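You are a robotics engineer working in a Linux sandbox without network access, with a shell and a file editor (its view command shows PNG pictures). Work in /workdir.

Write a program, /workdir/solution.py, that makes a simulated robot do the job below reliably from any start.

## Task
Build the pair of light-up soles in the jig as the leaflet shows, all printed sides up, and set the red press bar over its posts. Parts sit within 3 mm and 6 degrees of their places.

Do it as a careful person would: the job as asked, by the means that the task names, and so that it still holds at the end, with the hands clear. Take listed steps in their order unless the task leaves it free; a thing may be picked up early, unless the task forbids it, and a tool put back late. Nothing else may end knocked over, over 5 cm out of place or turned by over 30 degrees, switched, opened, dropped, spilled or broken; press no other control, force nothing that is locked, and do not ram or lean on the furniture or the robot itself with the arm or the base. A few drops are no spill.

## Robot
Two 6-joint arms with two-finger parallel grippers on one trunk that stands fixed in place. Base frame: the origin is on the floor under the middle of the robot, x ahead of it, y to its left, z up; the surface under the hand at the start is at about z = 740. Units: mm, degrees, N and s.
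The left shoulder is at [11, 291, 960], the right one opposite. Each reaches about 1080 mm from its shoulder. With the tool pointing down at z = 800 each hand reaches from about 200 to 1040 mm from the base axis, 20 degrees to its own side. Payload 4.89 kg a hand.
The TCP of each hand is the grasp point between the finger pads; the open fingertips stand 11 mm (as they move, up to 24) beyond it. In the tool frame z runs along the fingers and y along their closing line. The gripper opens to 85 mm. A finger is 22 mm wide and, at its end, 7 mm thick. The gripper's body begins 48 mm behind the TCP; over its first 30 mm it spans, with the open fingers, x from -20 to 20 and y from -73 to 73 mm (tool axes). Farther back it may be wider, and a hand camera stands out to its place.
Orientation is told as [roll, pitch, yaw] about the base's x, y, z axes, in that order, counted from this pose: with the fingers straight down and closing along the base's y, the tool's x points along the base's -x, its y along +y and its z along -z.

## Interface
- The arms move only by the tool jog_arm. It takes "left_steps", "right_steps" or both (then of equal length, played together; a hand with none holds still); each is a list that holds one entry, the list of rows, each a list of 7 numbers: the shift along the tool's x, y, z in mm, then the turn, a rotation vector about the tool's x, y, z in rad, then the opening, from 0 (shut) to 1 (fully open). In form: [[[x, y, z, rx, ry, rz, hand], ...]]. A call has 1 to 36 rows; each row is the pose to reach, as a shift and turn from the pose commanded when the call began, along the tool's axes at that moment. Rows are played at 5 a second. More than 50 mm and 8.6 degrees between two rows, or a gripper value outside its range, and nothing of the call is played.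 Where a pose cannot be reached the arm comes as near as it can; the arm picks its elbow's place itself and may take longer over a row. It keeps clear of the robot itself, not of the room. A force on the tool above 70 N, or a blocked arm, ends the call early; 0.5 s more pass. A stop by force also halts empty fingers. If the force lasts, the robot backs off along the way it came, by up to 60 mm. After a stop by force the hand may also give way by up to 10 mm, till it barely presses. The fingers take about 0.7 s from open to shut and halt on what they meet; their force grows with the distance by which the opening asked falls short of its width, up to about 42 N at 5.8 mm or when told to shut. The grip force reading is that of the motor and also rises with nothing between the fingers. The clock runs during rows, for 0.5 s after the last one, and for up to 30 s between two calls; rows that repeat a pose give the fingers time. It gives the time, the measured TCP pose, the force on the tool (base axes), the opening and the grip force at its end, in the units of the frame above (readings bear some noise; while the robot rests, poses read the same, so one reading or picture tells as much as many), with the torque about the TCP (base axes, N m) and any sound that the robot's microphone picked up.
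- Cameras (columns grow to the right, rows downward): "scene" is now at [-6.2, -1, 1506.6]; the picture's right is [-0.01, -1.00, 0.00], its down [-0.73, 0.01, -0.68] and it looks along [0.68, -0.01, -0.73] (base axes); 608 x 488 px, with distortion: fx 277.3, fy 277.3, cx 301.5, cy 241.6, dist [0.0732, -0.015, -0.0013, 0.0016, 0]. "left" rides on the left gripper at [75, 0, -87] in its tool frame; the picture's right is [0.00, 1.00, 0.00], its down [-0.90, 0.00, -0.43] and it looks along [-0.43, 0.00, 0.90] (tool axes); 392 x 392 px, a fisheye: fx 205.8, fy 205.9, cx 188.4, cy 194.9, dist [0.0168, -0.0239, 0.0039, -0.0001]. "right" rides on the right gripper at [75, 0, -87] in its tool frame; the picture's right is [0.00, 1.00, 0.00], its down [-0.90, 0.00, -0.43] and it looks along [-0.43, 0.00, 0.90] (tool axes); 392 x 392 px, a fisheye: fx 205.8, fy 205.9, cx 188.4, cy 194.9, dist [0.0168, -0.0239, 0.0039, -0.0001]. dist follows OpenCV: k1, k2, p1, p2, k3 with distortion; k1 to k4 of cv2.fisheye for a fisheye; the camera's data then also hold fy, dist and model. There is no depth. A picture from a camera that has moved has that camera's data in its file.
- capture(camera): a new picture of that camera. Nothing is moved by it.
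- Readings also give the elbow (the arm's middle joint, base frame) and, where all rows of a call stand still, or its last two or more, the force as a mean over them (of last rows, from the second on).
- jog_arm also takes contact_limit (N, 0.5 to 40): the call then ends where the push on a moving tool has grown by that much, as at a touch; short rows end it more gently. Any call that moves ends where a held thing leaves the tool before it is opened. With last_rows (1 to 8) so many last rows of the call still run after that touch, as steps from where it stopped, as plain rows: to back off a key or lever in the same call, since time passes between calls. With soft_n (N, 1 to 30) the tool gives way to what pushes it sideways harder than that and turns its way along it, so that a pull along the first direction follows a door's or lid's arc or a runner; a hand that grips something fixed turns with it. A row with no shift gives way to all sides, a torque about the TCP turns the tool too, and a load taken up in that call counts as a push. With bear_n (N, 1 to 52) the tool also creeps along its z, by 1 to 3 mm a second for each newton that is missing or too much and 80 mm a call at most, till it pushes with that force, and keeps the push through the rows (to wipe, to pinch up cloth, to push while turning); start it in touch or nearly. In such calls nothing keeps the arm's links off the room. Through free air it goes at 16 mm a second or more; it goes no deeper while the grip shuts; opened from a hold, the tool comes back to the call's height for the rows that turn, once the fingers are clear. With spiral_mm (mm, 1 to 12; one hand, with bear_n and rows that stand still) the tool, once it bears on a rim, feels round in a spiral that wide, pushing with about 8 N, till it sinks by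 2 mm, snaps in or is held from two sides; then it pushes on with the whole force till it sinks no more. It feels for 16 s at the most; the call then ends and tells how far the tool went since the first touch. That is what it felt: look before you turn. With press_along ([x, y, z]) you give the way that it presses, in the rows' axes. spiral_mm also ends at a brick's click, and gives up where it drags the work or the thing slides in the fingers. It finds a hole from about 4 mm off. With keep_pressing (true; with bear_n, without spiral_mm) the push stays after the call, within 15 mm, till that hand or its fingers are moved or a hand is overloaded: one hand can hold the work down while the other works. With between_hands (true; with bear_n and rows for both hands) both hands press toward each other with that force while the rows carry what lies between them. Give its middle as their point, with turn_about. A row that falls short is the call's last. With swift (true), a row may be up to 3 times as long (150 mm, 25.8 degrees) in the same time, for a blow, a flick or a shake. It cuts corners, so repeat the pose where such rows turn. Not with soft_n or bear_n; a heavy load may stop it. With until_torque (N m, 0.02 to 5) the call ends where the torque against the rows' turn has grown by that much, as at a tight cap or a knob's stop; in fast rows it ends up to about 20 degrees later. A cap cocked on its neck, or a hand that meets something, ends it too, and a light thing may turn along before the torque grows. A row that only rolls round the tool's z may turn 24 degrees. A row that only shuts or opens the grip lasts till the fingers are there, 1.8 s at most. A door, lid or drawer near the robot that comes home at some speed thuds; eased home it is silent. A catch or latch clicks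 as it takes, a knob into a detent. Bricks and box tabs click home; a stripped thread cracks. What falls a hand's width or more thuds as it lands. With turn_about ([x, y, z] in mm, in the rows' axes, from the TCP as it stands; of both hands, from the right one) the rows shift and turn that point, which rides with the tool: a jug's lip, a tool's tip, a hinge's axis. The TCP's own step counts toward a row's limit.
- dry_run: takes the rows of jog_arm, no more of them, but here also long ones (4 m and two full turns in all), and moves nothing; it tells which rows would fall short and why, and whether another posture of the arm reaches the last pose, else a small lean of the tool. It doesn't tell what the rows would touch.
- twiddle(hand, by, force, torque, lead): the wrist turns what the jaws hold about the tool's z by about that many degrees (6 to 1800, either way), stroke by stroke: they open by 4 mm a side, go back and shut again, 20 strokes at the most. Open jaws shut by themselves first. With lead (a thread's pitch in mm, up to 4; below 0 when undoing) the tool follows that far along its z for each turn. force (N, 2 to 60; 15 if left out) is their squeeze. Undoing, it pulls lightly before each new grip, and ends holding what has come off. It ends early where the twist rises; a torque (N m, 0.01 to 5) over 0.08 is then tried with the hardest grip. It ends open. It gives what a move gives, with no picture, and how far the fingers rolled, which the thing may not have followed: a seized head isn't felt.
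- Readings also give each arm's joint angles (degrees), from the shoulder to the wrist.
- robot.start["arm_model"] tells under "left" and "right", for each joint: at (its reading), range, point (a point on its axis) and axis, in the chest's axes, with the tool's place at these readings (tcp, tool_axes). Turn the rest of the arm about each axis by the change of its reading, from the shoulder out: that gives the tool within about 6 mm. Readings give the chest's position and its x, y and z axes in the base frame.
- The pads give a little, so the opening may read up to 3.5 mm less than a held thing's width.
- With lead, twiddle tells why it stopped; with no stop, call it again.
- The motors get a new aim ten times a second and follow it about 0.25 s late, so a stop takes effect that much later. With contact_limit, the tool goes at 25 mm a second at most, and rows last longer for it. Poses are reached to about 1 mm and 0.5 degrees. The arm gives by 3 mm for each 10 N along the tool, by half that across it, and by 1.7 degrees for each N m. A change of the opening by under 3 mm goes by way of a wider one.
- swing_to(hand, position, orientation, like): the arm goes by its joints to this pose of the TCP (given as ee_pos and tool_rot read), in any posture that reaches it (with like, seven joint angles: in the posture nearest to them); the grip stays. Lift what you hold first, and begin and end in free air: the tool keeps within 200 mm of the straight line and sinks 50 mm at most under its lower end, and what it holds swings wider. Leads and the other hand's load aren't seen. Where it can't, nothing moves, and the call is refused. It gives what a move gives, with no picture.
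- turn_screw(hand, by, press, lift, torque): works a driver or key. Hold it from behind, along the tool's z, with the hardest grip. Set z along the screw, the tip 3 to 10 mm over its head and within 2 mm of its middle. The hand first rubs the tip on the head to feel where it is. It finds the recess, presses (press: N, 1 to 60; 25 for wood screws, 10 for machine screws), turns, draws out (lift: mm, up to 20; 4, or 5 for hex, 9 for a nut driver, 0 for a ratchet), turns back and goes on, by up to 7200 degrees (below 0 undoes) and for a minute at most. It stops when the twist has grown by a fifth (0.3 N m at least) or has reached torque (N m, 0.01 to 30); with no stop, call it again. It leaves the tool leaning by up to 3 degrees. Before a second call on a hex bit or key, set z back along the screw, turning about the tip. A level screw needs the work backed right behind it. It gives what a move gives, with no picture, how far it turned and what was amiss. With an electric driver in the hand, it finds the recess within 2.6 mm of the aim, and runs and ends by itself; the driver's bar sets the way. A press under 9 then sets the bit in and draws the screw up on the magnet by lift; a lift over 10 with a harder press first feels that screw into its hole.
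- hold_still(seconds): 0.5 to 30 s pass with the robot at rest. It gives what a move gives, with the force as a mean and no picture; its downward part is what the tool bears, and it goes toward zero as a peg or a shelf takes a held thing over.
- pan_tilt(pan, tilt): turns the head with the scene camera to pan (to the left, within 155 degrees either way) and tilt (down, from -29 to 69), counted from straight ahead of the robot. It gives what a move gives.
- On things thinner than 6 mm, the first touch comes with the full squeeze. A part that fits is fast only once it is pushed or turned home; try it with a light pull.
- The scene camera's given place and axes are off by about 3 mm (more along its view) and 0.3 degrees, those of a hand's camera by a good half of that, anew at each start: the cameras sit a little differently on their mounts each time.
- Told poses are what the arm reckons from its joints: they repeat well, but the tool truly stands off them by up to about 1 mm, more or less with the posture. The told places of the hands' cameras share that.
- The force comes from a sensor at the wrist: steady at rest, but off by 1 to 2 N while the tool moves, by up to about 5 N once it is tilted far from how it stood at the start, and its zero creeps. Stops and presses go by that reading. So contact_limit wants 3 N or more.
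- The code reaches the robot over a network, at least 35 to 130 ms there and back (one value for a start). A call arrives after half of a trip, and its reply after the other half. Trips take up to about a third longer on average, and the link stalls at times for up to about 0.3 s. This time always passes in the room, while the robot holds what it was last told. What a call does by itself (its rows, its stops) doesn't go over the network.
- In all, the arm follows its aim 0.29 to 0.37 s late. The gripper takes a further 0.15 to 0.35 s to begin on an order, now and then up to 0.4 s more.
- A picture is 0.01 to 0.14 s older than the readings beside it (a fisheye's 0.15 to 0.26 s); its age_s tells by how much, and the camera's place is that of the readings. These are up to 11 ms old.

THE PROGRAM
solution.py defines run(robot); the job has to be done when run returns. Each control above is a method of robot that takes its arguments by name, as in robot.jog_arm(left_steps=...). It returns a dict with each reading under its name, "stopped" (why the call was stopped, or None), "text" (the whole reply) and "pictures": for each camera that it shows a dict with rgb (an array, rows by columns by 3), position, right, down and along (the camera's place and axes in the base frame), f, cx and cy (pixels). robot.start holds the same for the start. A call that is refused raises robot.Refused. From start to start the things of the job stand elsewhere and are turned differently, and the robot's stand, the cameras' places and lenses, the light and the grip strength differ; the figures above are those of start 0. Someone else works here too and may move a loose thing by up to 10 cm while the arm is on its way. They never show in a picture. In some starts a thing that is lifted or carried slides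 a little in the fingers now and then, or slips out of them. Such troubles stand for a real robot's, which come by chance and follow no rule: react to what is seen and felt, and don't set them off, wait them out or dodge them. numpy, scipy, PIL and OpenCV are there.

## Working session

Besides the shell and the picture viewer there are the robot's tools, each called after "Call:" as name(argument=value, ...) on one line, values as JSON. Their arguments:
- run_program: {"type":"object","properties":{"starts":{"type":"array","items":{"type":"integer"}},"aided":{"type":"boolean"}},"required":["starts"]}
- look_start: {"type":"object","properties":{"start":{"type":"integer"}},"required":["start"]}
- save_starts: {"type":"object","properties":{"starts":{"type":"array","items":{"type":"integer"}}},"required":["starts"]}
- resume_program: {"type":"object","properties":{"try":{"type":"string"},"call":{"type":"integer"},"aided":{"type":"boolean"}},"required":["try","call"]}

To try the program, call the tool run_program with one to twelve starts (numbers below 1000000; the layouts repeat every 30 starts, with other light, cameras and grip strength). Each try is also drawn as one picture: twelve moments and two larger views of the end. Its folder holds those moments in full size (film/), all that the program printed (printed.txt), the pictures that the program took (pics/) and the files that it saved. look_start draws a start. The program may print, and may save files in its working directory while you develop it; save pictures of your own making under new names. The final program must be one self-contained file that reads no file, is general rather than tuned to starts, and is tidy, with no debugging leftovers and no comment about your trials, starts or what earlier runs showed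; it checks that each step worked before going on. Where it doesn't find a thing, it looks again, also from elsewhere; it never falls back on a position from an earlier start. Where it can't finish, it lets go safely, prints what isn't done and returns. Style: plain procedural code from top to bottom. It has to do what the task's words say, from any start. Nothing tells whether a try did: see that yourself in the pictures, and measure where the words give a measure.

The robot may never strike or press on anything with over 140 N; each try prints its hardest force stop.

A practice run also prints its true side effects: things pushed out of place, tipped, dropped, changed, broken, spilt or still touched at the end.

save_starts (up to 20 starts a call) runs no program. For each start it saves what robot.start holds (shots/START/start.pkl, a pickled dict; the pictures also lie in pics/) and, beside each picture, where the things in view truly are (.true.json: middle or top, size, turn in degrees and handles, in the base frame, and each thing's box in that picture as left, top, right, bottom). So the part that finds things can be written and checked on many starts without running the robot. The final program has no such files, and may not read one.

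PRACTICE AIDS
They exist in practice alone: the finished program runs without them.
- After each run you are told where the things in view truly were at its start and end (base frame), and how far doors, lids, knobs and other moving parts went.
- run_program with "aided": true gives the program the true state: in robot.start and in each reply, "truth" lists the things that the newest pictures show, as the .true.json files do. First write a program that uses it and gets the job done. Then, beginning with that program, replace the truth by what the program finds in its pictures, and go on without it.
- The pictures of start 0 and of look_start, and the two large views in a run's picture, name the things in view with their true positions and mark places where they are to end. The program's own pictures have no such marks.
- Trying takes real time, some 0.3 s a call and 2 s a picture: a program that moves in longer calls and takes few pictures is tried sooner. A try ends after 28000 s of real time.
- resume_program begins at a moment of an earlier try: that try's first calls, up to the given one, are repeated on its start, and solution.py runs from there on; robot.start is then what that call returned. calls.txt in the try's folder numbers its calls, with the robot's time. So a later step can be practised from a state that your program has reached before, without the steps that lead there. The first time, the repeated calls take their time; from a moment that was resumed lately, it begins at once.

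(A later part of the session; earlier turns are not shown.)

View /workdir/v/m.png

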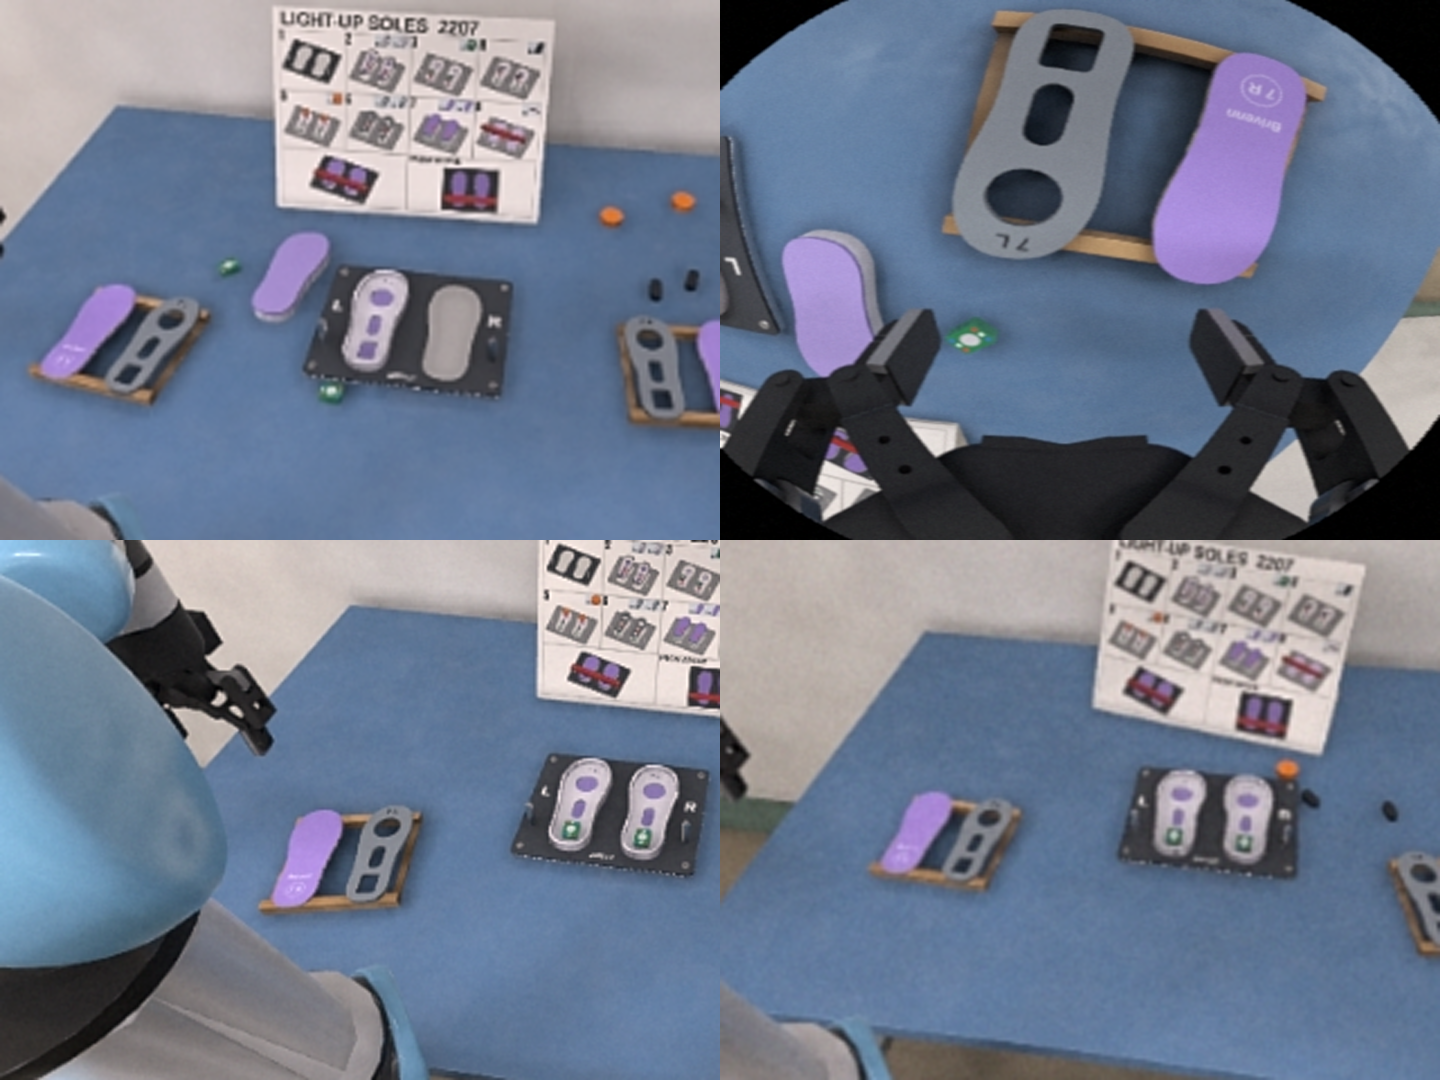

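```bash
cd /workdir && wc -l src/*.py && cat src/a_shapes.py src/b_sight.py
```

```text
  194 src/a_shapes.py
  232 src/b_sight.py
  191 src/c_arms.py
  146 src/d_find.py
  378 src/e_work.py
   37 src/x_aim.py
   27 src/x_ins.py
   70 src/z_dev.py
 1275 total
"""Build the pair of light-up soles in the jig and set the press bar over its posts.

The head camera finds the things roughly. The hand cameras measure them by fitting their known
outlines to the edges in the pictures: before each grasp, in the fingers, and in their seats.

A pose is [x, y, z, yaw, pitch, roll] in mm and degrees. A part's frame lies in the middle of its
underside, x along its length (to the toe). A hand's frame lies in the TCP, z up along the fingers,
y along their closing line, with the camera on the -x side.
"""
import itertools

import cv2
import numpy as np
from scipy.interpolate import CubicSpline
from scipy.ndimage import gaussian_filter1d, minimum_filter1d
from scipy.spatial.transform import Rotation

# ---------------------------------------------------------------- the things

TABLE = 740.0
SIDES = {'left': 1, 'right': -1}
STEPS = ['outsole', 'light module', 'arch support', 'toe cushion', 'midsole', 'insole', 'press bar']
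SOLES = ('outsole', 'midsole', 'insole')
HEIGHT = {'outsole': 19.0, 'light module': 12.0, 'arch support': 12.0, 'toe cushion': 12.0,
          'midsole': 7.0, 'insole': 4.5, 'press bar': 24.0, 'jig': 13.0, 'leaflet': 0.0}
# Outline of the left insole; the other layers and the jig's cavities follow it at a distance.
SOLE = np.array([
    (80.2, -2.0), (77.6, 10.3), (70.7, 20.7), (60.2, 27.4), (47.9, 31.1), (35.0, 32.6), (19.9, 31.4),
    (4.9, 29.1), (-10.0, 26.9), (-25.0, 25.7), (-40.0, 25.4), (-55.0, 25.5), (-65.9, 23.6),
    (-74.2, 18.7), (-79.1, 10.2), (-80.2, 0.0), (-79.4, -10.3), (-74.8, -19.2), (-66.1, -24.2),
    (-55.0, -25.9), (-40.0, -25.2), (-25.0, -24.4), (-10.0, -24.9), (5.1, -27.5), (20.0, -30.7),
    (35.0, -32.5), (48.0, -32.2), (60.2, -29.6), (70.9, -24.0), (78.1, -14.6)])
# Inserts: half length, half width and corner radius, and the middle of the pocket in a left sole.
INSERTS = {'light module': (14.1, 10.95, 3.6), 'arch support': (17.85, 8.0, 8.0),
           'toe cushion': (16.9, 16.9, 16.9)}
POCKETS = {'light module': (-53.7, -0.6), 'arch support': (-10.9, -0.6), 'toe cushion': (39.9, -0.6)}
POCKET_FLOOR, OUTSOLE_FLOOR, CHAMFER = 4.0, 9.0, 1.0
CAVITY_Y, CAVITY_FLOOR = 52.5, 8.0
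POST_X, POST_Y, POST_TOP = -45.0, 112.0, 57.0
REST_TOP = 16.0
LEAFLET_HALF, LEAFLET_TOP, LEAFLET_SLOPE = 210.0, 265.0, 0.5


def frame(x, y, z, yaw=0.0, pitch=0.0, roll=0.0):
    """The 4 x 4 matrix of a pose."""
    matrix = np.eye(4)
    matrix[:3, :3] = Rotation.from_euler('ZYX', [yaw, pitch, roll], degrees=True).as_matrix()
    matrix[:3, 3] = x, y, z
    return matrix


def numbers(matrix):
    """The pose of a 4 x 4 matrix."""
    return np.r_[matrix[:3, 3], Rotation.from_matrix(matrix[:3, :3]).as_euler('ZYX', degrees=True)]


def within(outer, inner):
    """The pose `inner`, given in the frame of `outer`, in the frame that `outer` is given in."""
    return numbers(frame(*outer) @ frame(*inner))


def relative(outer, pose):
    """The pose in the frame of `outer`."""
    return numbers(np.linalg.inv(frame(*outer)) @ frame(*pose))


def carry(pose, points):
    """Points given in the frame of the pose, in the frame that the pose is given in."""
    matrix = frame(*pose)
    return np.asarray(points, float) @ matrix[:3, :3].T + matrix[:3, 3]


def wrap(angle, period=360.0):
    return (angle + period / 2) % period - period / 2


def at_height(points, z):
    return np.c_[points, np.broadcast_to(z, len(points))]


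def sole_outline(side='left', grow=0.0, y=0.0):
    """Points and outward normals round a sole."""
    closed = np.vstack([SOLE, SOLE[:1]])
    along = np.r_[0, np.cumsum(np.linalg.norm(np.diff(closed, axis=0), axis=1))]
    curve = CubicSpline(along, closed, bc_type='periodic')
    stations = np.linspace(0, along[-1], 130, endpoint=False)
    normals = curve(stations, 1)[:, ::-1] * [1, -1]
    normals /= np.linalg.norm(normals, axis=1)[:, None]
    mirror = [1, SIDES[side]]
    return (curve(stations) + grow * normals + [0, y]) * mirror, normals * mirror


def box_outline(half_x, half_y, radius, middle=(0, 0), grow=0.0, spacing=2.0):
    """Points and outward normals round a box with rounded corners."""
    corners = np.array([(1, 1), (-1, 1), (-1, -1), (1, -1)]) * [half_x - radius, half_y - radius]
    points, normals = [], []
    for k in range(4):
        arc = np.radians(90 * k + np.linspace(0, 90, 2 + int(1.6 * (radius + grow) / spacing)))
        run = corners[(k + 1) % 4] - corners[k]
        shares = np.linspace(0, 1, 2 + int(np.linalg.norm(run) / spacing))[1:-1]
        angles = np.r_[arc, np.full(len(shares), arc[-1])]
        outward = np.c_[np.cos(angles), np.sin(angles)]
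        points.append(corners[k] + np.outer(np.r_[0 * arc, shares], run) + (radius + grow) * outward)
        normals.append(outward)
    return np.vstack(points) + middle, np.vstack(normals)


def pocket_outline(insert, side='left', grow=0.0):
    return box_outline(*INSERTS[insert], np.multiply(POCKETS[insert], [1, SIDES[side]]), grow)


def footprint(kind, side='left', grow=0.0):
    """Points and outward normals round a part."""
    if kind in SOLES:
        return sole_outline(side, grow + (3.9 if kind == 'outsole' else 0.0))
    if kind == 'press bar':
        return box_outline(125.7, 14.0, 0.5, grow=grow, spacing=3.0)
    return box_outline(*INSERTS[kind], grow=grow, spacing=1.5)


# Mixes of red, green and blue that fall off across an edge, from a thing to what surrounds it.
BRIGHTER, ANY_CHANGE = (0.33, 0.33, 0.33), (0.0, 0.0, 0.0)
TINT = {'light module': (-0.5, 1.0, -0.5), 'arch support': (-0.2, -0.3, -0.5),
        'toe cushion': (0.5, 0.0, -0.5), 'insole': (0.5, -1.0, 0.5), 'press bar': (0.7, -0.7, 0.0)}


def edge_model(kind, side='left', filled=(), seated=False):
    """The edges of a thing, a row for each point: x, y, the normal, the height of the edge where
    the wall under it faces the camera and where it does not (nan: unused), and the colour mix."""
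    rows = []

    def add(outline, facing, averted, mix, hole=False):
        points, normals = outline
        rest = np.tile([facing, averted, *mix], (len(points), 1))
        rows.append(np.c_[points, -normals if hole else normals, rest])

    top = HEIGHT[kind]
    if kind == 'jig':
        for cavity in SIDES:
            add(sole_outline(cavity, 4.74, CAVITY_Y), CAVITY_FLOOR, top, np.negative(BRIGHTER), hole=True)
        add(box_outline(99.8, 129.6, 8.0, spacing=8.0), np.nan, top, (0.7, 0.0, -0.7))
    elif kind == 'outsole':
        add(footprint(kind, side), np.nan, top, BRIGHTER)
        add(sole_outline(side, 0.6), top, top, BRIGHTER, hole=True)
        for insert in INSERTS:
            if insert not in filled:
                add(pocket_outline(insert, side, 0.15), np.nan, OUTSOLE_FLOOR, BRIGHTER, hole=True)
                add(pocket_outline(insert, side, 0.15), POCKET_FLOOR, np.nan, (-0.5, 1.0, -0.5), hole=True)
    elif kind == 'midsole':
        add(footprint(kind, side), np.nan, top, ANY_CHANGE)
        for insert in INSERTS:
            add(pocket_outline(insert, side, 0.85), np.nan, top, ANY_CHANGE, hole=True)
    elif kind == 'insole':
        add(footprint(kind, side, 0.13), top, top, TINT[kind])
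    elif kind == 'press bar':
        add(footprint(kind), 8.0, top, TINT[kind])
        for y in (-POST_Y, POST_Y):
            add(box_outline(5.5, 5.5, 5.5, (y, 0), spacing=1.5), top, top, TINT[kind], hole=True)
    else:
        add(footprint(kind), OUTSOLE_FLOOR - POCKET_FLOOR if seated else CHAMFER, top, TINT[kind])
        if kind == 'light module':
            add(box_outline(6.6, 6.6, 6.6, spacing=1.5), top, top, (0.5, 0.0, 0.5))
    return np.vstack(rows)


def pattern(kind):
    """A thing from above, as patches: colour, weight, outlines of the patch, outlines cut from it."""
    if kind == 'leaflet':
        def strip(x0, x1, y0, y1):
            return np.array([(x0, y0), (x1, y0), (x1, y1), (x0, y1)], float)
        half = LEAFLET_HALF
        sheet = [strip(0, 40, -half, half)]
        return [('pale', 0.4, sheet, []), ('table', -0.6, sheet, []),
                ('table', 0.3, [strip(-25, 0, -half, half)], []),
                ('table', 0.3, [strip(0, 40, half + 5, half + 45), strip(0, 40, -half - 45, -half - 5)], [])]
    if kind == 'jig':
        plate = [box_outline(100, 130, 8)[0]]
        cavities = [sole_outline(side, 4.0, CAVITY_Y)[0] for side in SIDES]
        return [('dark', 0.6, plate, cavities), ('pale', 0.4, cavities, []), ('dark', -0.4, cavities, []),
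                ('dark', -0.3, [box_outline(100, 130, 8, grow=15)[0]], plate)]
    body = [footprint(kind)[0]]
    ring = [footprint(kind, grow=12.0)[0]], [footprint(kind, grow=3.0)[0]]
    pockets = [pocket_outline(insert)[0] for insert in INSERTS]
    if kind == 'outsole':
        return [('pale', 0.6, body, pockets), ('purple', 0.4, pockets, []), ('pale', -0.2, pockets, []),
                ('purple', -0.4, body, pockets), ('pale', -0.4, *ring)]
    if kind == 'midsole':
        return [('pale', 1.0, body, pockets), ('pale', -0.7, pockets, []), ('purple', -0.7, pockets, []),
                ('pale', -0.4, *ring)]
    colour = {'light module': 'green', 'arch support': 'black', 'toe cushion': 'orange',
              'insole': 'purple', 'press bar': 'red'}[kind]
    return [(colour, 1.0, body, []), (colour, -1.0, *ring)]


# ---------------------------------------------------------------- pictures

TABLE_COLOUR = np.array([95.0, 120.0, 152.0])
# How far the fingertips stand beyond the TCP, by opening.
TIP_REACH = ([0, 9, 21, 34.5, 47, 59, 72.4, 85.2], [23.6, 23.9, 23.7, 22.8, 21.0, 18.6, 15.1, 10.5])
# The turn after which a thing looks the same, and the turn between two trials of its pattern.
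SYMMETRY = {'light module': 180, 'arch support': 180, 'toe cushion': 15, 'press bar': 180}
TRIAL_TURN = {'light module': 15, 'arch support': 15, 'toe cushion': 15, 'press bar': 3, 'leaflet': 2, 'jig': 3}


def tip_reach(gap):
    return float(np.interp(gap, *TIP_REACH))


def project(view, points):
    """Pixels of points in the base frame."""
    camera, k = view['camera'], view['dist']
    x, y, z = np.moveaxis((points - camera[:3, 3]) @ camera[:3, :3], -1, 0)
    if view['model'] == 'fisheye':
        radius = np.maximum(np.hypot(x, y), 1e-9)
        angle = np.arctan2(radius, z)
        bent = np.minimum(angle, 1.4) ** 2
        scale = angle * (1 + bent * (k[0] + bent * (k[1] + bent * (k[2] + bent * k[3])))) / radius
        u, v = x * scale, y * scale
    else:
        x, y = x / np.maximum(z, 1.0), y / np.maximum(z, 1.0)
        r2 = np.minimum(x * x + y * y, 3.0)
        scale = 1 + r2 * (k[0] + r2 * (k[1] + r2 * k[4]))
        u = x * scale + 2 * k[2] * x * y + k[3] * (r2 + 2 * x * x)
        v = y * scale + 2 * k[3] * x * y + k[2] * (r2 + 2 * y * y)
    return np.stack([view['f'] * u + view['cx'], view['fy'] * v + view['cy']], -1)


def sample(image, pixels, method=cv2.INTER_LINEAR):
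    pixels = np.clip(pixels, -1e3, 1e4).astype(np.float32)
    return cv2.remap(image, pixels[..., 0], pixels[..., 1], method)


def cover(view, mask, points):
    """Clear the mask where the hull of the points shows."""
    pixels = np.clip(project(view, points), -2e3, 2e3)
    cv2.fillConvexPoly(mask, cv2.convexHull(np.round(pixels).astype(np.int32)), 0)


def gripper_blocks(gap):
    """Clouds of points, in the hand's frame, whose hulls hold the gripper."""
    def box(half_x, y, z):
        return np.array(list(itertools.product((-half_x, half_x), np.linspace(*y, 4), np.linspace(*z, 4))))

    tip, half = -tip_reach(gap), gap / 2
    pad = box(11.2, (half - 0.2, half + 7.5), (tip, tip + 38))
    pad_back = box(7.0, (half + 5, half + 13), (tip + 12, tip + 38))
    joint = box(14.0, (half + 2.5, half + 16), (tip + 38, tip + 52))
    inner_link = np.vstack([box(20, (half + 3, half + 16), (tip + 50, tip + 56)), box(20, (8, 22), (62, 80))])
    outer_link = np.vstack([box(14, (half + 10, half + 36), (tip + 43, tip + 60)), box(14, (30, 70), (55, 85))])
    one_side = [pad, pad_back, joint, inner_link, outer_link, box(20, (0, 22), (54, 90)), box(20, (22, 45), (57, 90))]
    return one_side + [block * [1, -1, 1] for block in one_side]


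def log_colour(image):
    """Redness, blueness and brightness on a log scale."""
    red, green, blue = np.moveaxis(np.log(np.maximum(image, 0) + 4.0), -1, 0)
    return red - green, blue - green, (red + green + blue) / 3


def make_view(picture, mount=np.zeros(6), hand_pose=None, gap=85.0):
    """A picture with its colours set by the table's, the camera's place corrected by `mount`, and a
    mask of the pixels that don't show the gripper."""
    view = {key: picture[key] for key in ('f', 'fy', 'cx', 'cy', 'dist', 'model')}
    view['told'] = np.eye(4)
    view['told'][:3, :3] = Rotation.from_matrix(
        np.array([picture['right'], picture['down'], picture['along']], float).T).as_matrix()
    view['told'][:3, 3] = picture['position']
    view['camera'] = view['told'] @ frame(*mount)
    image = np.asarray(picture['rgb'], np.float32)
    redness, blueness, brightness = log_colour(cv2.GaussianBlur(image, (0, 0), 1.0))
    table = (blueness - redness > 0.3) & (blueness > 0.1) & (brightness > 3.8)
    if table.sum() > 1000:
        image = image * (TABLE_COLOUR / np.median(image[table], axis=0)).astype(np.float32)
    view['image'] = image
    clear = np.ones(image.shape[:2], np.uint8)
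    if hand_pose is not None:
        rows, columns = np.indices(clear.shape)
        lens = np.hypot(columns - view['cx'], rows - view['cy']) > 1.03 * view['f']
        clear[lens] = 0
        for block in gripper_blocks(gap):
            cover(view, clear, carry(hand_pose, block))
    view['clear'] = clear
    return view


def hide_leaflet(view, leaflet):
    """Mask the leaflet, whose print shows the parts too."""
    if leaflet is not None:
        for y in np.linspace(-LEAFLET_HALF, LEAFLET_HALF, 7)[:-1]:
            strip = [(z * LEAFLET_SLOPE, y + dy, z) for dy in (0, LEAFLET_HALF / 3)
                     for z in np.linspace(8, LEAFLET_TOP, 6)]
            cover(view, view['clear'], carry(leaflet, strip))
    return view


def colour_layer(view, colour):
    """How much each pixel has the colour, from 0 to 1."""
    image = view['image'] if view['model'] != 'fisheye' else cv2.GaussianBlur(view['image'], (0, 0), 0.8)
    red, blue, bright = (a - b for a, b in zip(log_colour(image), log_colour(TABLE_COLOUR)))

    def ramp(value, low, high):
        return np.clip((value - low) / (high - low), 0, 1)

    table = ramp(np.hypot(red, blue), 0.17, 0.09)
    grey = ramp(np.hypot(red - 0.21, blue + 0.18), 0.19, 0.11)
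    layer = {
        'table': lambda: table,
        'pale': lambda: grey * ramp(bright, -0.45, -0.2),
        'dark': lambda: grey * ramp(bright, 0.1, -0.15),
        'black': lambda: ramp(bright, -0.4, -0.7) * ramp(red - blue, 0.03, 0.15) * ramp(red - blue, 0.75, 0.55)
        * ramp(red, -0.05, 0.05),
        'purple': lambda: ramp(red + blue, 0.2, 0.4) * ramp(blue, -0.08, 0.04),
        'green': lambda: ramp(-red - blue, 0.15, 0.4) * ramp(red, 0.2, 0.1),
        'orange': lambda: ramp(blue, -0.6, -0.85) * ramp(red, 0.55, 0.68) * ramp(bright, -0.7, -0.45),
        'red': lambda: ramp(red, 0.7, 1.0) * ramp(blue, -0.75, -0.55),
    }[colour]()
    return (layer * view['clear']).astype(np.float32)


def ground_grid(low, high, z, cell):
    """Points of a level grid, x along the rows."""
    x, y = np.meshgrid(np.arange(low[0], high[0], cell), np.arange(low[1], high[1], cell), indexing='ij')
    return np.stack([x, y, np.full_like(x, z)], -1)


def pattern_kernel(patches, yaw, cell):
    """The patches turned by yaw and drawn as one weighted kernel for each colour."""
    size = int(max(np.linalg.norm(o, axis=1).max() for patch in patches for o in patch[2]) / cell) + 1
    turn = frame(0, 0, 0, yaw)[:2, :2].T
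    kernels = {}
    for colour, weight, outlines, cuts in patches:
        fine = np.zeros((3 * (2 * size + 1),) * 2, np.uint8)
        for shapes, value in ((outlines, 255), (cuts, 0)):
            for outline in shapes:
                pixels = (outline @ turn / cell + size)[:, ::-1] * 3 + 1
                cv2.fillPoly(fine, [np.round(pixels).astype(np.int32)], value)
        patch = cv2.resize(fine, (2 * size + 1,) * 2, interpolation=cv2.INTER_AREA).astype(np.float32)
        kernels[colour] = kernels.get(colour, 0) + patch * (weight / patch.sum())
    return kernels


def detect(view, kind, low, high, cell, base=0.0, count=5):
    """The best matches of a thing's pattern between two corners on the table, for a thing that
    stands `base` above it: (score, pose), the best first. A perfect match scores about 1."""
    patches = pattern(kind)
    margin = max(np.linalg.norm(o, axis=1).max() for patch in patches for o in patch[2])
    grid = ground_grid(np.subtract(low, margin), np.add(high, margin), TABLE + base + 0.7 * HEIGHT[kind], cell)
    pixels = project(view, grid)
    maps = {colour: sample(colour_layer(view, colour), pixels) for colour in {patch[0] for patch in patches}}
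    step = TRIAL_TURN.get(kind, 6)
    yaws = np.arange(-44, 45, step) if kind in ('jig', 'leaflet') else np.arange(0, SYMMETRY.get(kind, 360), step)
    scores = np.array([sum(cv2.filter2D(maps[colour], -1, kernel, borderType=cv2.BORDER_CONSTANT)
                           for colour, kernel in pattern_kernel(patches, yaw, cell).items()) for yaw in yaws])
    best = np.where(((grid[..., :2] >= low) & (grid[..., :2] <= high)).all(-1), scores.max(0), -1.0)
    matches = []
    for _ in range(count):
        i, j = np.unravel_index(best.argmax(), best.shape)
        pose = np.array([*grid[i, j, :2], TABLE + base, wrap(yaws[scores[:, i, j].argmax()]), 0, 0])
        matches.append((float(best[i, j]), pose))
        best[np.linalg.norm(grid[..., :2] - pose[:2], axis=-1) < max(26.0, 0.6 * margin)] = -1.0
    return matches


def trace_edges(view, model, pose, reach):
    """Search `reach` pixels across each edge point in sight for the edge in the picture. Gives the
    points, the pixels found, the directions of search, and which searches found an edge."""
    eye = relative(pose, view['camera'][:3, 3])[:2]
    facing = ((eye - model[:, :2]) * model[:, 2:4]).sum(1) > 0
    points = at_height(model[:, :2], np.where(facing, model[:, 4], model[:, 5]))
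    model, points = model[np.isfinite(points[:, 2])], points[np.isfinite(points[:, 2])]
    pixels = project(view, carry(pose, points))
    outward = project(view, carry(pose, points + at_height(0.1 * model[:, 2:4], 0))) - pixels
    along = project(view, carry(pose, points + at_height(0.1 * model[:, [3, 2]] * [1, -1], 0))) - pixels
    across = along[:, ::-1] * [1, -1] / np.maximum(np.linalg.norm(along, axis=1), 1e-9)[:, None]
    across *= np.where((across * outward).sum(1) < 0, -1, 1)[:, None]
    offsets = np.arange(-reach - 1.5, reach + 1.6, 0.5)
    lines = pixels[:, None] + offsets[:, None] * across[:, None]
    clear = minimum_filter1d(sample(view['clear'], lines, cv2.INTER_NEAREST), 7, axis=1)
    in_sight = clear[:, np.abs(offsets) < 1.6].all(1)
    fall = -2 * gaussian_filter1d(sample(view['image'], lines, cv2.INTER_CUBIC), 1.0, axis=1, order=1)
    mix = model[:, 6:]
    strength = np.where(mix.any(1)[:, None], (fall * mix[:, None]).sum(2), np.linalg.norm(fall, axis=2) / 1.7)
    before, middle, after = strength[:, 2:-4], strength[:, 3:-3], strength[:, 4:-2]
    peaks = np.where((middle > before) & (middle >= after) & (middle > 2.5), middle, 0.0) * clear[:, 3:-3]
    pick = np.arange(len(peaks)), (peaks * np.exp(-0.5 * (offsets[3:-3] / reach) ** 2)).argmax(1)
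    curve = np.minimum(before[pick] - 2 * middle[pick] + after[pick], -1e-6)
    shift = offsets[3:-3][pick[1]] + np.clip(0.25 * (before[pick] - after[pick]) / curve, -0.5, 0.5)
    found = pixels + shift[:, None] * across
    return points[in_sight], found[in_sight], across[in_sight], peaks[pick][in_sight] > 0


def fit(views, model, guess, spread, mount_spread=None, reaches=(6, 4, 2.5, 1.5, 1.5)):
    """Fit a thing's pose to the edges in the views; `spread` tells how far each of its numbers may be
    from the guess. With `mount_spread` the camera's mount is fitted too, and its six numbers follow
    the pose's. Also gives the quality: the share of the edges in sight that lie where they should."""
    start, spread = np.array(guess, float), np.array(spread, float)
    if mount_spread is not None:
        start, spread = np.r_[start, np.zeros(6)], np.r_[spread, mount_spread]

    def placed(values):
        if mount_spread is None:
            return views
        return [dict(view, camera=view['told'] @ frame(*values[6:])) for view in views]

    def misses(values, traces):
        return np.concatenate([((project(view, carry(values[:6], points)) - found) * across).sum(1)
                               for view, (points, found, across, _) in zip(placed(values), traces)])

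    values = start.copy()
    for reach in reaches:
        traces = [trace_edges(view, model, values[:6], reach) for view in placed(values)]
        hit = np.concatenate([trace[3] for trace in traces])
        if hit.sum() < 12:
            return values, 0.0
        miss = misses(values, traces)
        slopes = np.array([misses(values + 0.01 * unit, traces) - miss for unit in np.eye(len(values))]).T / 0.01
        trust = 10.0 * min(1.0, 40.0 * len(views) / hit.sum())
        change = np.zeros(len(values))
        for scale in np.geomspace(reach / 2, max(0.35, reach / 6), 6):
            weights = trust * hit / (1 + ((miss + slopes @ change) / scale) ** 2)
            change = -np.linalg.solve(slopes.T @ (weights[:, None] * slopes) + np.diag(spread ** -2.0),
                                      slopes.T @ (weights * miss) + (values - start) / spread ** 2)
        values = values + change
    return values, float(np.mean(hit * np.exp(-0.5 * (misses(values, traces) / 0.45) ** 2)))
```

```bash
cd /workdir && cat src/c_arms.py src/d_find.py
```

```text
# ---------------------------------------------------------------- arms

TOOL = np.diag([-1.0, 1.0, -1.0, 1.0])  # the tool's axes in the hand's frame
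FULL_OPENING = 85.0
TRAVEL = TABLE + 105.0  # the TCP's height at which fingers and load clear the posts
PARKED = {'left': np.array([430.0, 560, 1020, 0, 0, 0]), 'right': np.array([430.0, -560, 1020, 0, 0, 0])}
CAMERA_OFFSET = 75.0
# The arm: TCP to wrist along the tool, the wrist's step forward and sideways, the wrist's turn.
TOOL_LENGTH, WRIST_STEP, WRIST_SIDE, WRIST_TURN = 242.0, 100.0, 134.0, 171.0
# Shoulder to wrist: as far as fine work goes, and as far as the arm is ever stretched.
EASY_STRETCH, FULL_STRETCH = 803.0, 812.0


def hand_balls(opening=FULL_OPENING, load=0.0):
    """Balls (x, y, z, radius in the hand's frame) round the gripper's body, the camera, the wrist,
    the fingers, and a load that reaches so far along x."""
    balls = [(0, 0, 90, 46), (-CAMERA_OFFSET, 0, 90, 32), (0, 0, 170, 50), (0, 0, 245, 62)]
    for s in (1, -1):
        balls += [(0, s * (opening / 2 + 2), 4 - tip_reach(opening), 14), (0, s * (opening / 4 + 32), 45, 26),
                  (s * load, 0, -25, 20 if load else 0)]
    return np.array(balls, float)


OPEN_HAND = hand_balls()


def lifted(pose, z):
    """The pose at another height."""
    return np.r_[pose[:2], z, pose[3:]]


def tcp(rig, hand):
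    """The hand's measured pose, its yaw counted on past half a turn like that of the aim."""
    roll, pitch, yaw = rig['reading'][hand + '_tool_rot']
    near = rig['aim'][hand][3] if hand in rig['aim'] else 0.0
    return np.array([*rig['reading'][hand + '_ee_pos'], near + wrap(yaw - near), pitch, roll])


def gap(rig, hand):
    return rig['reading'][hand + '_finger_gap']


def posture(rig, hand, pose):
    """How far the arm is stretched at the pose, and the angle of its last joint."""
    axes = frame(*pose)[:3, :3]
    wrist = pose[:3] + TOOL_LENGTH * axes[:, 2] - rig['shoulders'][hand]
    heading = np.arctan2(wrist[1], wrist[0]) + SIDES[hand] * np.arcsin(
        min(1.0, WRIST_SIDE / np.hypot(wrist[0], wrist[1])))
    step = np.cross([-np.sin(heading), np.cos(heading), 0], axes[:, 2])
    step /= np.linalg.norm(step)
    wrist -= WRIST_STEP * step
    turn = np.degrees(np.arctan2(np.cross(step, axes[:, 0]) @ axes[:, 2], step @ axes[:, 0]))
    turn += 360 * np.round((pose[3] - np.degrees(heading) - turn) / 360)
    return np.hypot(wrist[:2] @ [np.cos(heading), np.sin(heading)], wrist[2]), turn


def unwound(rig, hand, pose):
    """The pose with its yaw counted so that the last joint is within half a turn."""
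    return pose - [0, 0, 0, 360 * np.round(posture(rig, hand, pose)[1] / 360), 0, 0]


def leaflet_room(rig, pose, balls):
    """The distance of the hand from the leaflet."""
    if rig['leaflet'] is None:
        return np.inf
    x, y, z = carry(relative(rig['leaflet'], pose), balls[:, :3]).T
    in_front = (z * LEAFLET_SLOPE - x) / np.hypot(1, LEAFLET_SLOPE)
    return (np.max([in_front, np.abs(y) - LEAFLET_HALF, z - LEAFLET_TOP], axis=0) - balls[:, 3]).min()


def feasible(rig, hand, pose, balls=OPEN_HAND, stretch=EASY_STRETCH, room=10.0):
    """Whether the arm reaches the pose, also from above, with the hand clear of the leaflet."""
    for point in (pose, lifted(pose, max(pose[2], TRAVEL))):
        length, turn = posture(rig, hand, point)
        if length > stretch or abs(wrap(turn)) > WRIST_TURN or leaflet_room(rig, point, balls) < room:
            return False
    return True


def drawn_in(rig, hand, pose, distance):
    """The pose shifted toward the robot."""
    inward = rig['shoulders'][hand][:2] - pose[:2]
    return pose + np.r_[distance * inward / np.linalg.norm(inward), 0, 0, 0, 0]


def move(rig, hand, *poses, opening=None, step=45.0, rest=0, **options):
    """Go through the poses on straight lines, then stay for `rest` rows. False if the arm stopped
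    or fell short on the way."""
    if opening is not None:
        rig['opening'][hand] = float(np.clip(opening, 0, FULL_OPENING))
    path, last = [], rig['aim'][hand]
    for pose in poses:
        rows = max(np.linalg.norm((pose - last)[:3]) / step, np.linalg.norm((pose - last)[3:]) / 8.0)
        path += list(np.linspace(last, pose, int(np.ceil(rows)) + 1)[1:])
        last = pose
    path += [last] * max(rest, 0 if path else 1)
    while path:
        turns = np.cumsum(np.linalg.norm(np.diff([rig['aim'][hand], *path], axis=0)[:, 3:], axis=1))
        count = min(36, int((turns < 170).sum()))
        from_tool = np.linalg.inv(frame(*rig['aim'][hand]) @ TOOL)
        rows = []
        for pose in path[:count]:
            change = from_tool @ frame(*pose) @ TOOL
            rows.append([*change[:3, 3].tolist(), *Rotation.from_matrix(change[:3, :3]).as_rotvec().tolist(),
                         rig['opening'][hand] / FULL_OPENING])
        reading = rig['reading'] = rig['robot'].jog_arm(**{hand + '_steps': [rows]}, **options)
        rig['aim'][hand], path = path[count - 1], path[count:]
        halted = bool(reading['stopped']) or 'out of reach' in reading['text']
        if halted or 'bear_n' in options:
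            rig['aim'][hand] = tcp(rig, hand)
            rig['adrift'] = set(SIDES)
        if halted:
            return False
    return True


def rise(rig, hand):
    """Go up to the travelling height. Rows count from the commanded pose, which a stop leaves only
    roughly known, so after a stop it is set anew."""
    if rig['aim'][hand][2] < TRAVEL - 1:
        move(rig, hand, lifted(rig['aim'][hand], TRAVEL))
    if hand in rig['adrift']:
        here = tcp(rig, hand)
        try:
            rig['reading'] = rig['robot'].swing_to(
                hand=hand, position=here[:3].tolist(), orientation=[here[5], here[4], wrap(here[3])],
                like=rig['reading'][hand + '_joint angles'])
            rig['aim'][hand] = here
        except rig['robot'].Refused:
            pass
        rig['adrift'].discard(hand)


def travel(rig, hand, goal, load=0.0, **options):
    """Go up to the travelling height, over to the goal round the leaflet, and down to it."""
    if hand in rig['adrift']:
        rise(rig, hand)
    goal = unwound(rig, hand, goal)
    start, end = (lifted(pose, max(pose[2], TRAVEL)) for pose in (rig['aim'][hand], goal))
    balls = hand_balls(options.get('opening', gap(rig, hand)), load)
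    for back_start, back_end in sorted(itertools.product((0, 60, 130, 220), repeat=2), key=sum):
        route = [start, drawn_in(rig, hand, start, back_start), drawn_in(rig, hand, end, back_end), end]
        if all(posture(rig, hand, pose)[0] <= FULL_STRETCH + 1 and leaflet_room(rig, pose, balls) >= 5
               for pose in np.linspace(route[1], route[2], 12)):
            break
    return move(rig, hand, *route, goal, **options)


def park(rig, hand):
    if np.linalg.norm(rig['aim'][hand][:3] - PARKED[hand][:3]) > 20:
        rise(rig, hand)
        travel(rig, hand, PARKED[hand], opening=FULL_OPENING)


def make_room_for(rig, hand):
    park(rig, 'right' if hand == 'left' else 'left')


def touch_down(rig, hand, z, force=4.0, step=4.0):
    """Go straight down to the height, or until the hand meets something. True if it met nothing."""
    goal = lifted(rig['aim'][hand], z)
    free = move(rig, hand, goal, step=step, contact_limit=force)
    if not free:
        rig['aim'][hand] = lifted(goal, tcp(rig, hand)[2])
    return free


def set_opening(rig, hand, opening):
    move(rig, hand, opening=opening, rest=5)


def look(rig, hand):
    """A view from the hand's camera."""
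    picture = rig['robot'].capture(camera=hand)['pictures'][hand]
    return hide_leaflet(make_view(picture, rig['mount'][hand], tcp(rig, hand), gap(rig, hand)), rig['leaflet'])


def look_down_on(rig, hand, point, z=TRAVEL):
    """A view from straight above a point, or from as near to that as the hand can get."""
    make_room_for(rig, hand)
    outward = np.subtract(point[:2], rig['shoulders'][hand][:2])
    yaw = 0.5 * np.degrees(np.arctan2(outward[1], outward[0]))
    ideal = within([point[0], point[1], z, yaw], [CAMERA_OFFSET, 0, 0])
    for distance in range(0, 400, 10):
        pose = drawn_in(rig, hand, ideal, distance)
        if feasible(rig, hand, pose, room=20.0):
            break
    travel(rig, hand, pose, opening=FULL_OPENING, rest=3)
    return look(rig, hand)


# ---------------------------------------------------------------- finding things

WORK_LOW, WORK_HIGH = np.array([330.0, -620.0]), np.array([1110.0, 800.0])
LEAST_SCORE, LEAST_QUALITY = 0.3, 0.45
# How far the numbers of a pose may be off: for a thing on its usual support, and for one that may
# lie on anything.
LYING, ANYHOW = (8, 8, 0.7, 10, 0.3, 0.3), (8, 8, 10, 10, 8, 8)


def usual_base(kind):
    return REST_TOP if kind in ('midsole', 'insole') else 0.0


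def table_outline(view):
    """The hull of the table's top in the base frame."""
    grid = ground_grid(WORK_LOW - 100, WORK_HIGH + 100, TABLE, 5.0)
    blue = (sample(colour_layer(view, 'table'), project(view, grid)) > 0.5).astype(np.uint8)
    _, labels, stats, _ = cv2.connectedComponentsWithStats(cv2.erode(blue, np.ones((3, 3), np.uint8)))
    if len(stats) < 2:
        return cv2.convexHull(grid[..., :2].reshape(-1, 2).astype(np.float32))
    return cv2.convexHull(grid[labels == 1 + stats[1:, cv2.CC_STAT_AREA].argmax(), :2].astype(np.float32))


def on_table(rig, point, margin=0.0):
    return cv2.pointPolygonTest(rig['table'], (float(point[0]), float(point[1])), True) >= margin


def survey(rig):
    """Take the arms out of the way and a new picture of the whole table. The jig, once a hand has
    measured it, shows how far the head camera is off."""
    for hand in SIDES:
        park(rig, hand)
    picture = rig['robot'].capture(camera='scene')['pictures']['scene']
    view = make_view(picture)
    view['camera'][:2, 3] += rig['head_shift']
    hide_leaflet(view, rig['leaflet'])
    rig.update(overview=view, spots={}, set_down=[])
    return view


def find_fixtures(rig):
    """Find the jig, the leaflet and the table with the head camera. Gives the jig's rough pose."""
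    for pan, tilt in ((8, 46), (-12, 42), (28, 42)):
        for hand in SIDES:
            park(rig, hand)
        rig['reading'] = rig['robot'].pan_tilt(pan=pan, tilt=tilt)
        rig['reading'] = rig['robot'].hold_still(seconds=0.5)
        view = survey(rig)
        jig_score, jig = detect(view, 'jig', WORK_LOW, WORK_HIGH, 4.0, count=1)[0]
        if jig_score > 0.55:
            score, leaflet = detect(view, 'leaflet', jig[:2] + [100, -400], jig[:2] + [500, 400], 5.0, count=1)[0]
            rig['table'] = table_outline(view)
            rig['leaflet'] = leaflet if score > 0.55 else None
            hide_leaflet(view, rig['leaflet'])
            return jig
    return None


def calibrate(rig, hand, rough):
    """Measure the jig as this arm reckons it, and how the camera truly sits on the hand: from views
    with the wrist at three turns, and a touch that tells the height of the jig's top."""
    make_room_for(rig, hand)
    above = np.r_[rough[:2], TRAVEL + 25, rough[3], 0, 0]
    while not feasible(rig, hand, above):
        above = drawn_in(rig, hand, above, 10)
    views = []
    for turn in np.array([-85, 85, 0]) * SIDES[hand]:
        travel(rig, hand, above + [0, 0, 0, turn, 0, 0], opening=FULL_OPENING, rest=3)
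        views.append(look(rig, hand))
    model = edge_model('jig')
    guess = detect(views[-1], 'jig', rough[:2] - 60, rough[:2] + 60, 2.5, count=1)[0][1]
    jig, quality = fit(views[-1:], model, guess, (8, 8, 3, 5, 0.3, 0.3), reaches=(8, 6, 4, 2.5))
    if quality < LEAST_QUALITY:
        return False
    spots = [within(jig, [x, y, TRAVEL - TABLE]) for x, y in ((-40, 0), (-75, 0), (-5, 104 * SIDES[hand]))]
    spot = next((np.r_[s[:4], 0, 0] for s in spots if feasible(rig, hand, np.r_[s[:4], 0, 0])), None)
    if spot is None:
        return False
    top = TABLE + HEIGHT['jig'] + tip_reach(5)
    travel(rig, hand, lifted(spot, top + 12), opening=5, rest=2)
    touched = not touch_down(rig, hand, top - 5, force=3.0, step=2.0)
    jig[2] = tcp(rig, hand)[2] - tip_reach(5) - HEIGHT['jig']
    rise(rig, hand)
    values, quality = fit(views, model, np.r_[jig[:4], 0, 0], (8, 8, 0.02, 5, 0.1, 0.1),
                          mount_spread=(3, 3, 4, 0.4, 0.4, 0.4), reaches=(8, 6, 4, 2.5, 1.5, 1.5))
    if not touched or abs(jig[2] - TABLE) > 3 or quality < LEAST_QUALITY:
        return False
    rig['jig'][hand], rig['mount'][hand] = np.r_[values[:4], 0, 0], values[6:]
    return True


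def seat_in_jig(rig, kind, side):
    """Where a part belongs, in the jig's frame. What goes into an outsole follows that outsole."""
    if kind == 'press bar':
        return np.array([POST_X, 0, CAVITY_FLOOR + OUTSOLE_FLOOR + HEIGHT['midsole'] + HEIGHT['insole'], 90, 0, 0])
    cavity = np.array([0, SIDES[side] * CAVITY_Y, CAVITY_FLOOR, 0, 0, 0])
    if kind == 'outsole':
        return cavity
    outsole = rig['outsoles'].get(side, cavity)
    if kind in INSERTS:
        return within(outsole, [POCKETS[kind][0], POCKETS[kind][1] * SIDES[side], POCKET_FLOOR])
    return within(outsole, [0, 0, OUTSOLE_FLOOR + (HEIGHT['midsole'] if kind == 'insole' else 0)])


def seat(rig, hand, kind, side):
    return within(rig['jig'][hand], seat_in_jig(rig, kind, side))


def is_built_in(rig, kind, pose):
    """Whether a find is merely a part that is in place already."""
    layers = SOLES if kind in SOLES else (kind,)
    return any(np.linalg.norm(seat(rig, 'left', done, side)[:2] - pose[:2]) < (22 if kind in SOLES else 12)
               for done, side in rig['done'] if done in layers and STEPS.index(done) >= STEPS.index(kind))


def loose_matches(rig, view, kind, low, high, cell):
    """Matches of a part's pattern that may be loose parts of that kind, the best first."""
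    return [(score, pose) for score, pose in detect(view, kind, low, high, cell, usual_base(kind), count=7)
            if score > LEAST_SCORE and on_table(rig, pose, -10) and not is_built_in(rig, kind, pose)]


def spots(rig, kind):
    """The places in the last survey that are still to be looked at for a part of this kind."""
    if kind not in rig['spots']:
        matches = loose_matches(rig, rig['overview'], kind, WORK_LOW, WORK_HIGH, 3.0)
        rig['spots'][kind] = [pose for score, pose in matches if score > 0.6 * matches[0][0]][:4]
    return rig['spots'][kind]


def identify(rig, view, kind, near, radius=130.0):
    """Find a loose part round a point in a hand's view. Gives its side and its pose, or None."""
    sides = list(SIDES) if kind in SOLES else ['left']
    turns = {'insole': (0, 180), 'light module': (0, 45, 90, 135)}.get(kind, (0,))
    cell = 1.5 if kind in INSERTS else 2.5
    matches = loose_matches(rig, view, kind, near[:2] - radius, near[:2] + radius, cell)
    matches.sort(key=lambda match: np.linalg.norm(match[1][:2] - near[:2]) / 600 - match[0])
    for spread in (LYING, ANYHOW):
        for _, guess in matches[:3]:
            fits = [(*fit([view], edge_model(kind, side), guess + [0, 0, 0, turn, 0, 0], spread), side)
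                    for side in sides for turn in turns]
            pose, quality, side = max(fits, key=lambda entry: entry[1])
            if quality > LEAST_QUALITY + 0.1:
                return side, pose
    return None
```

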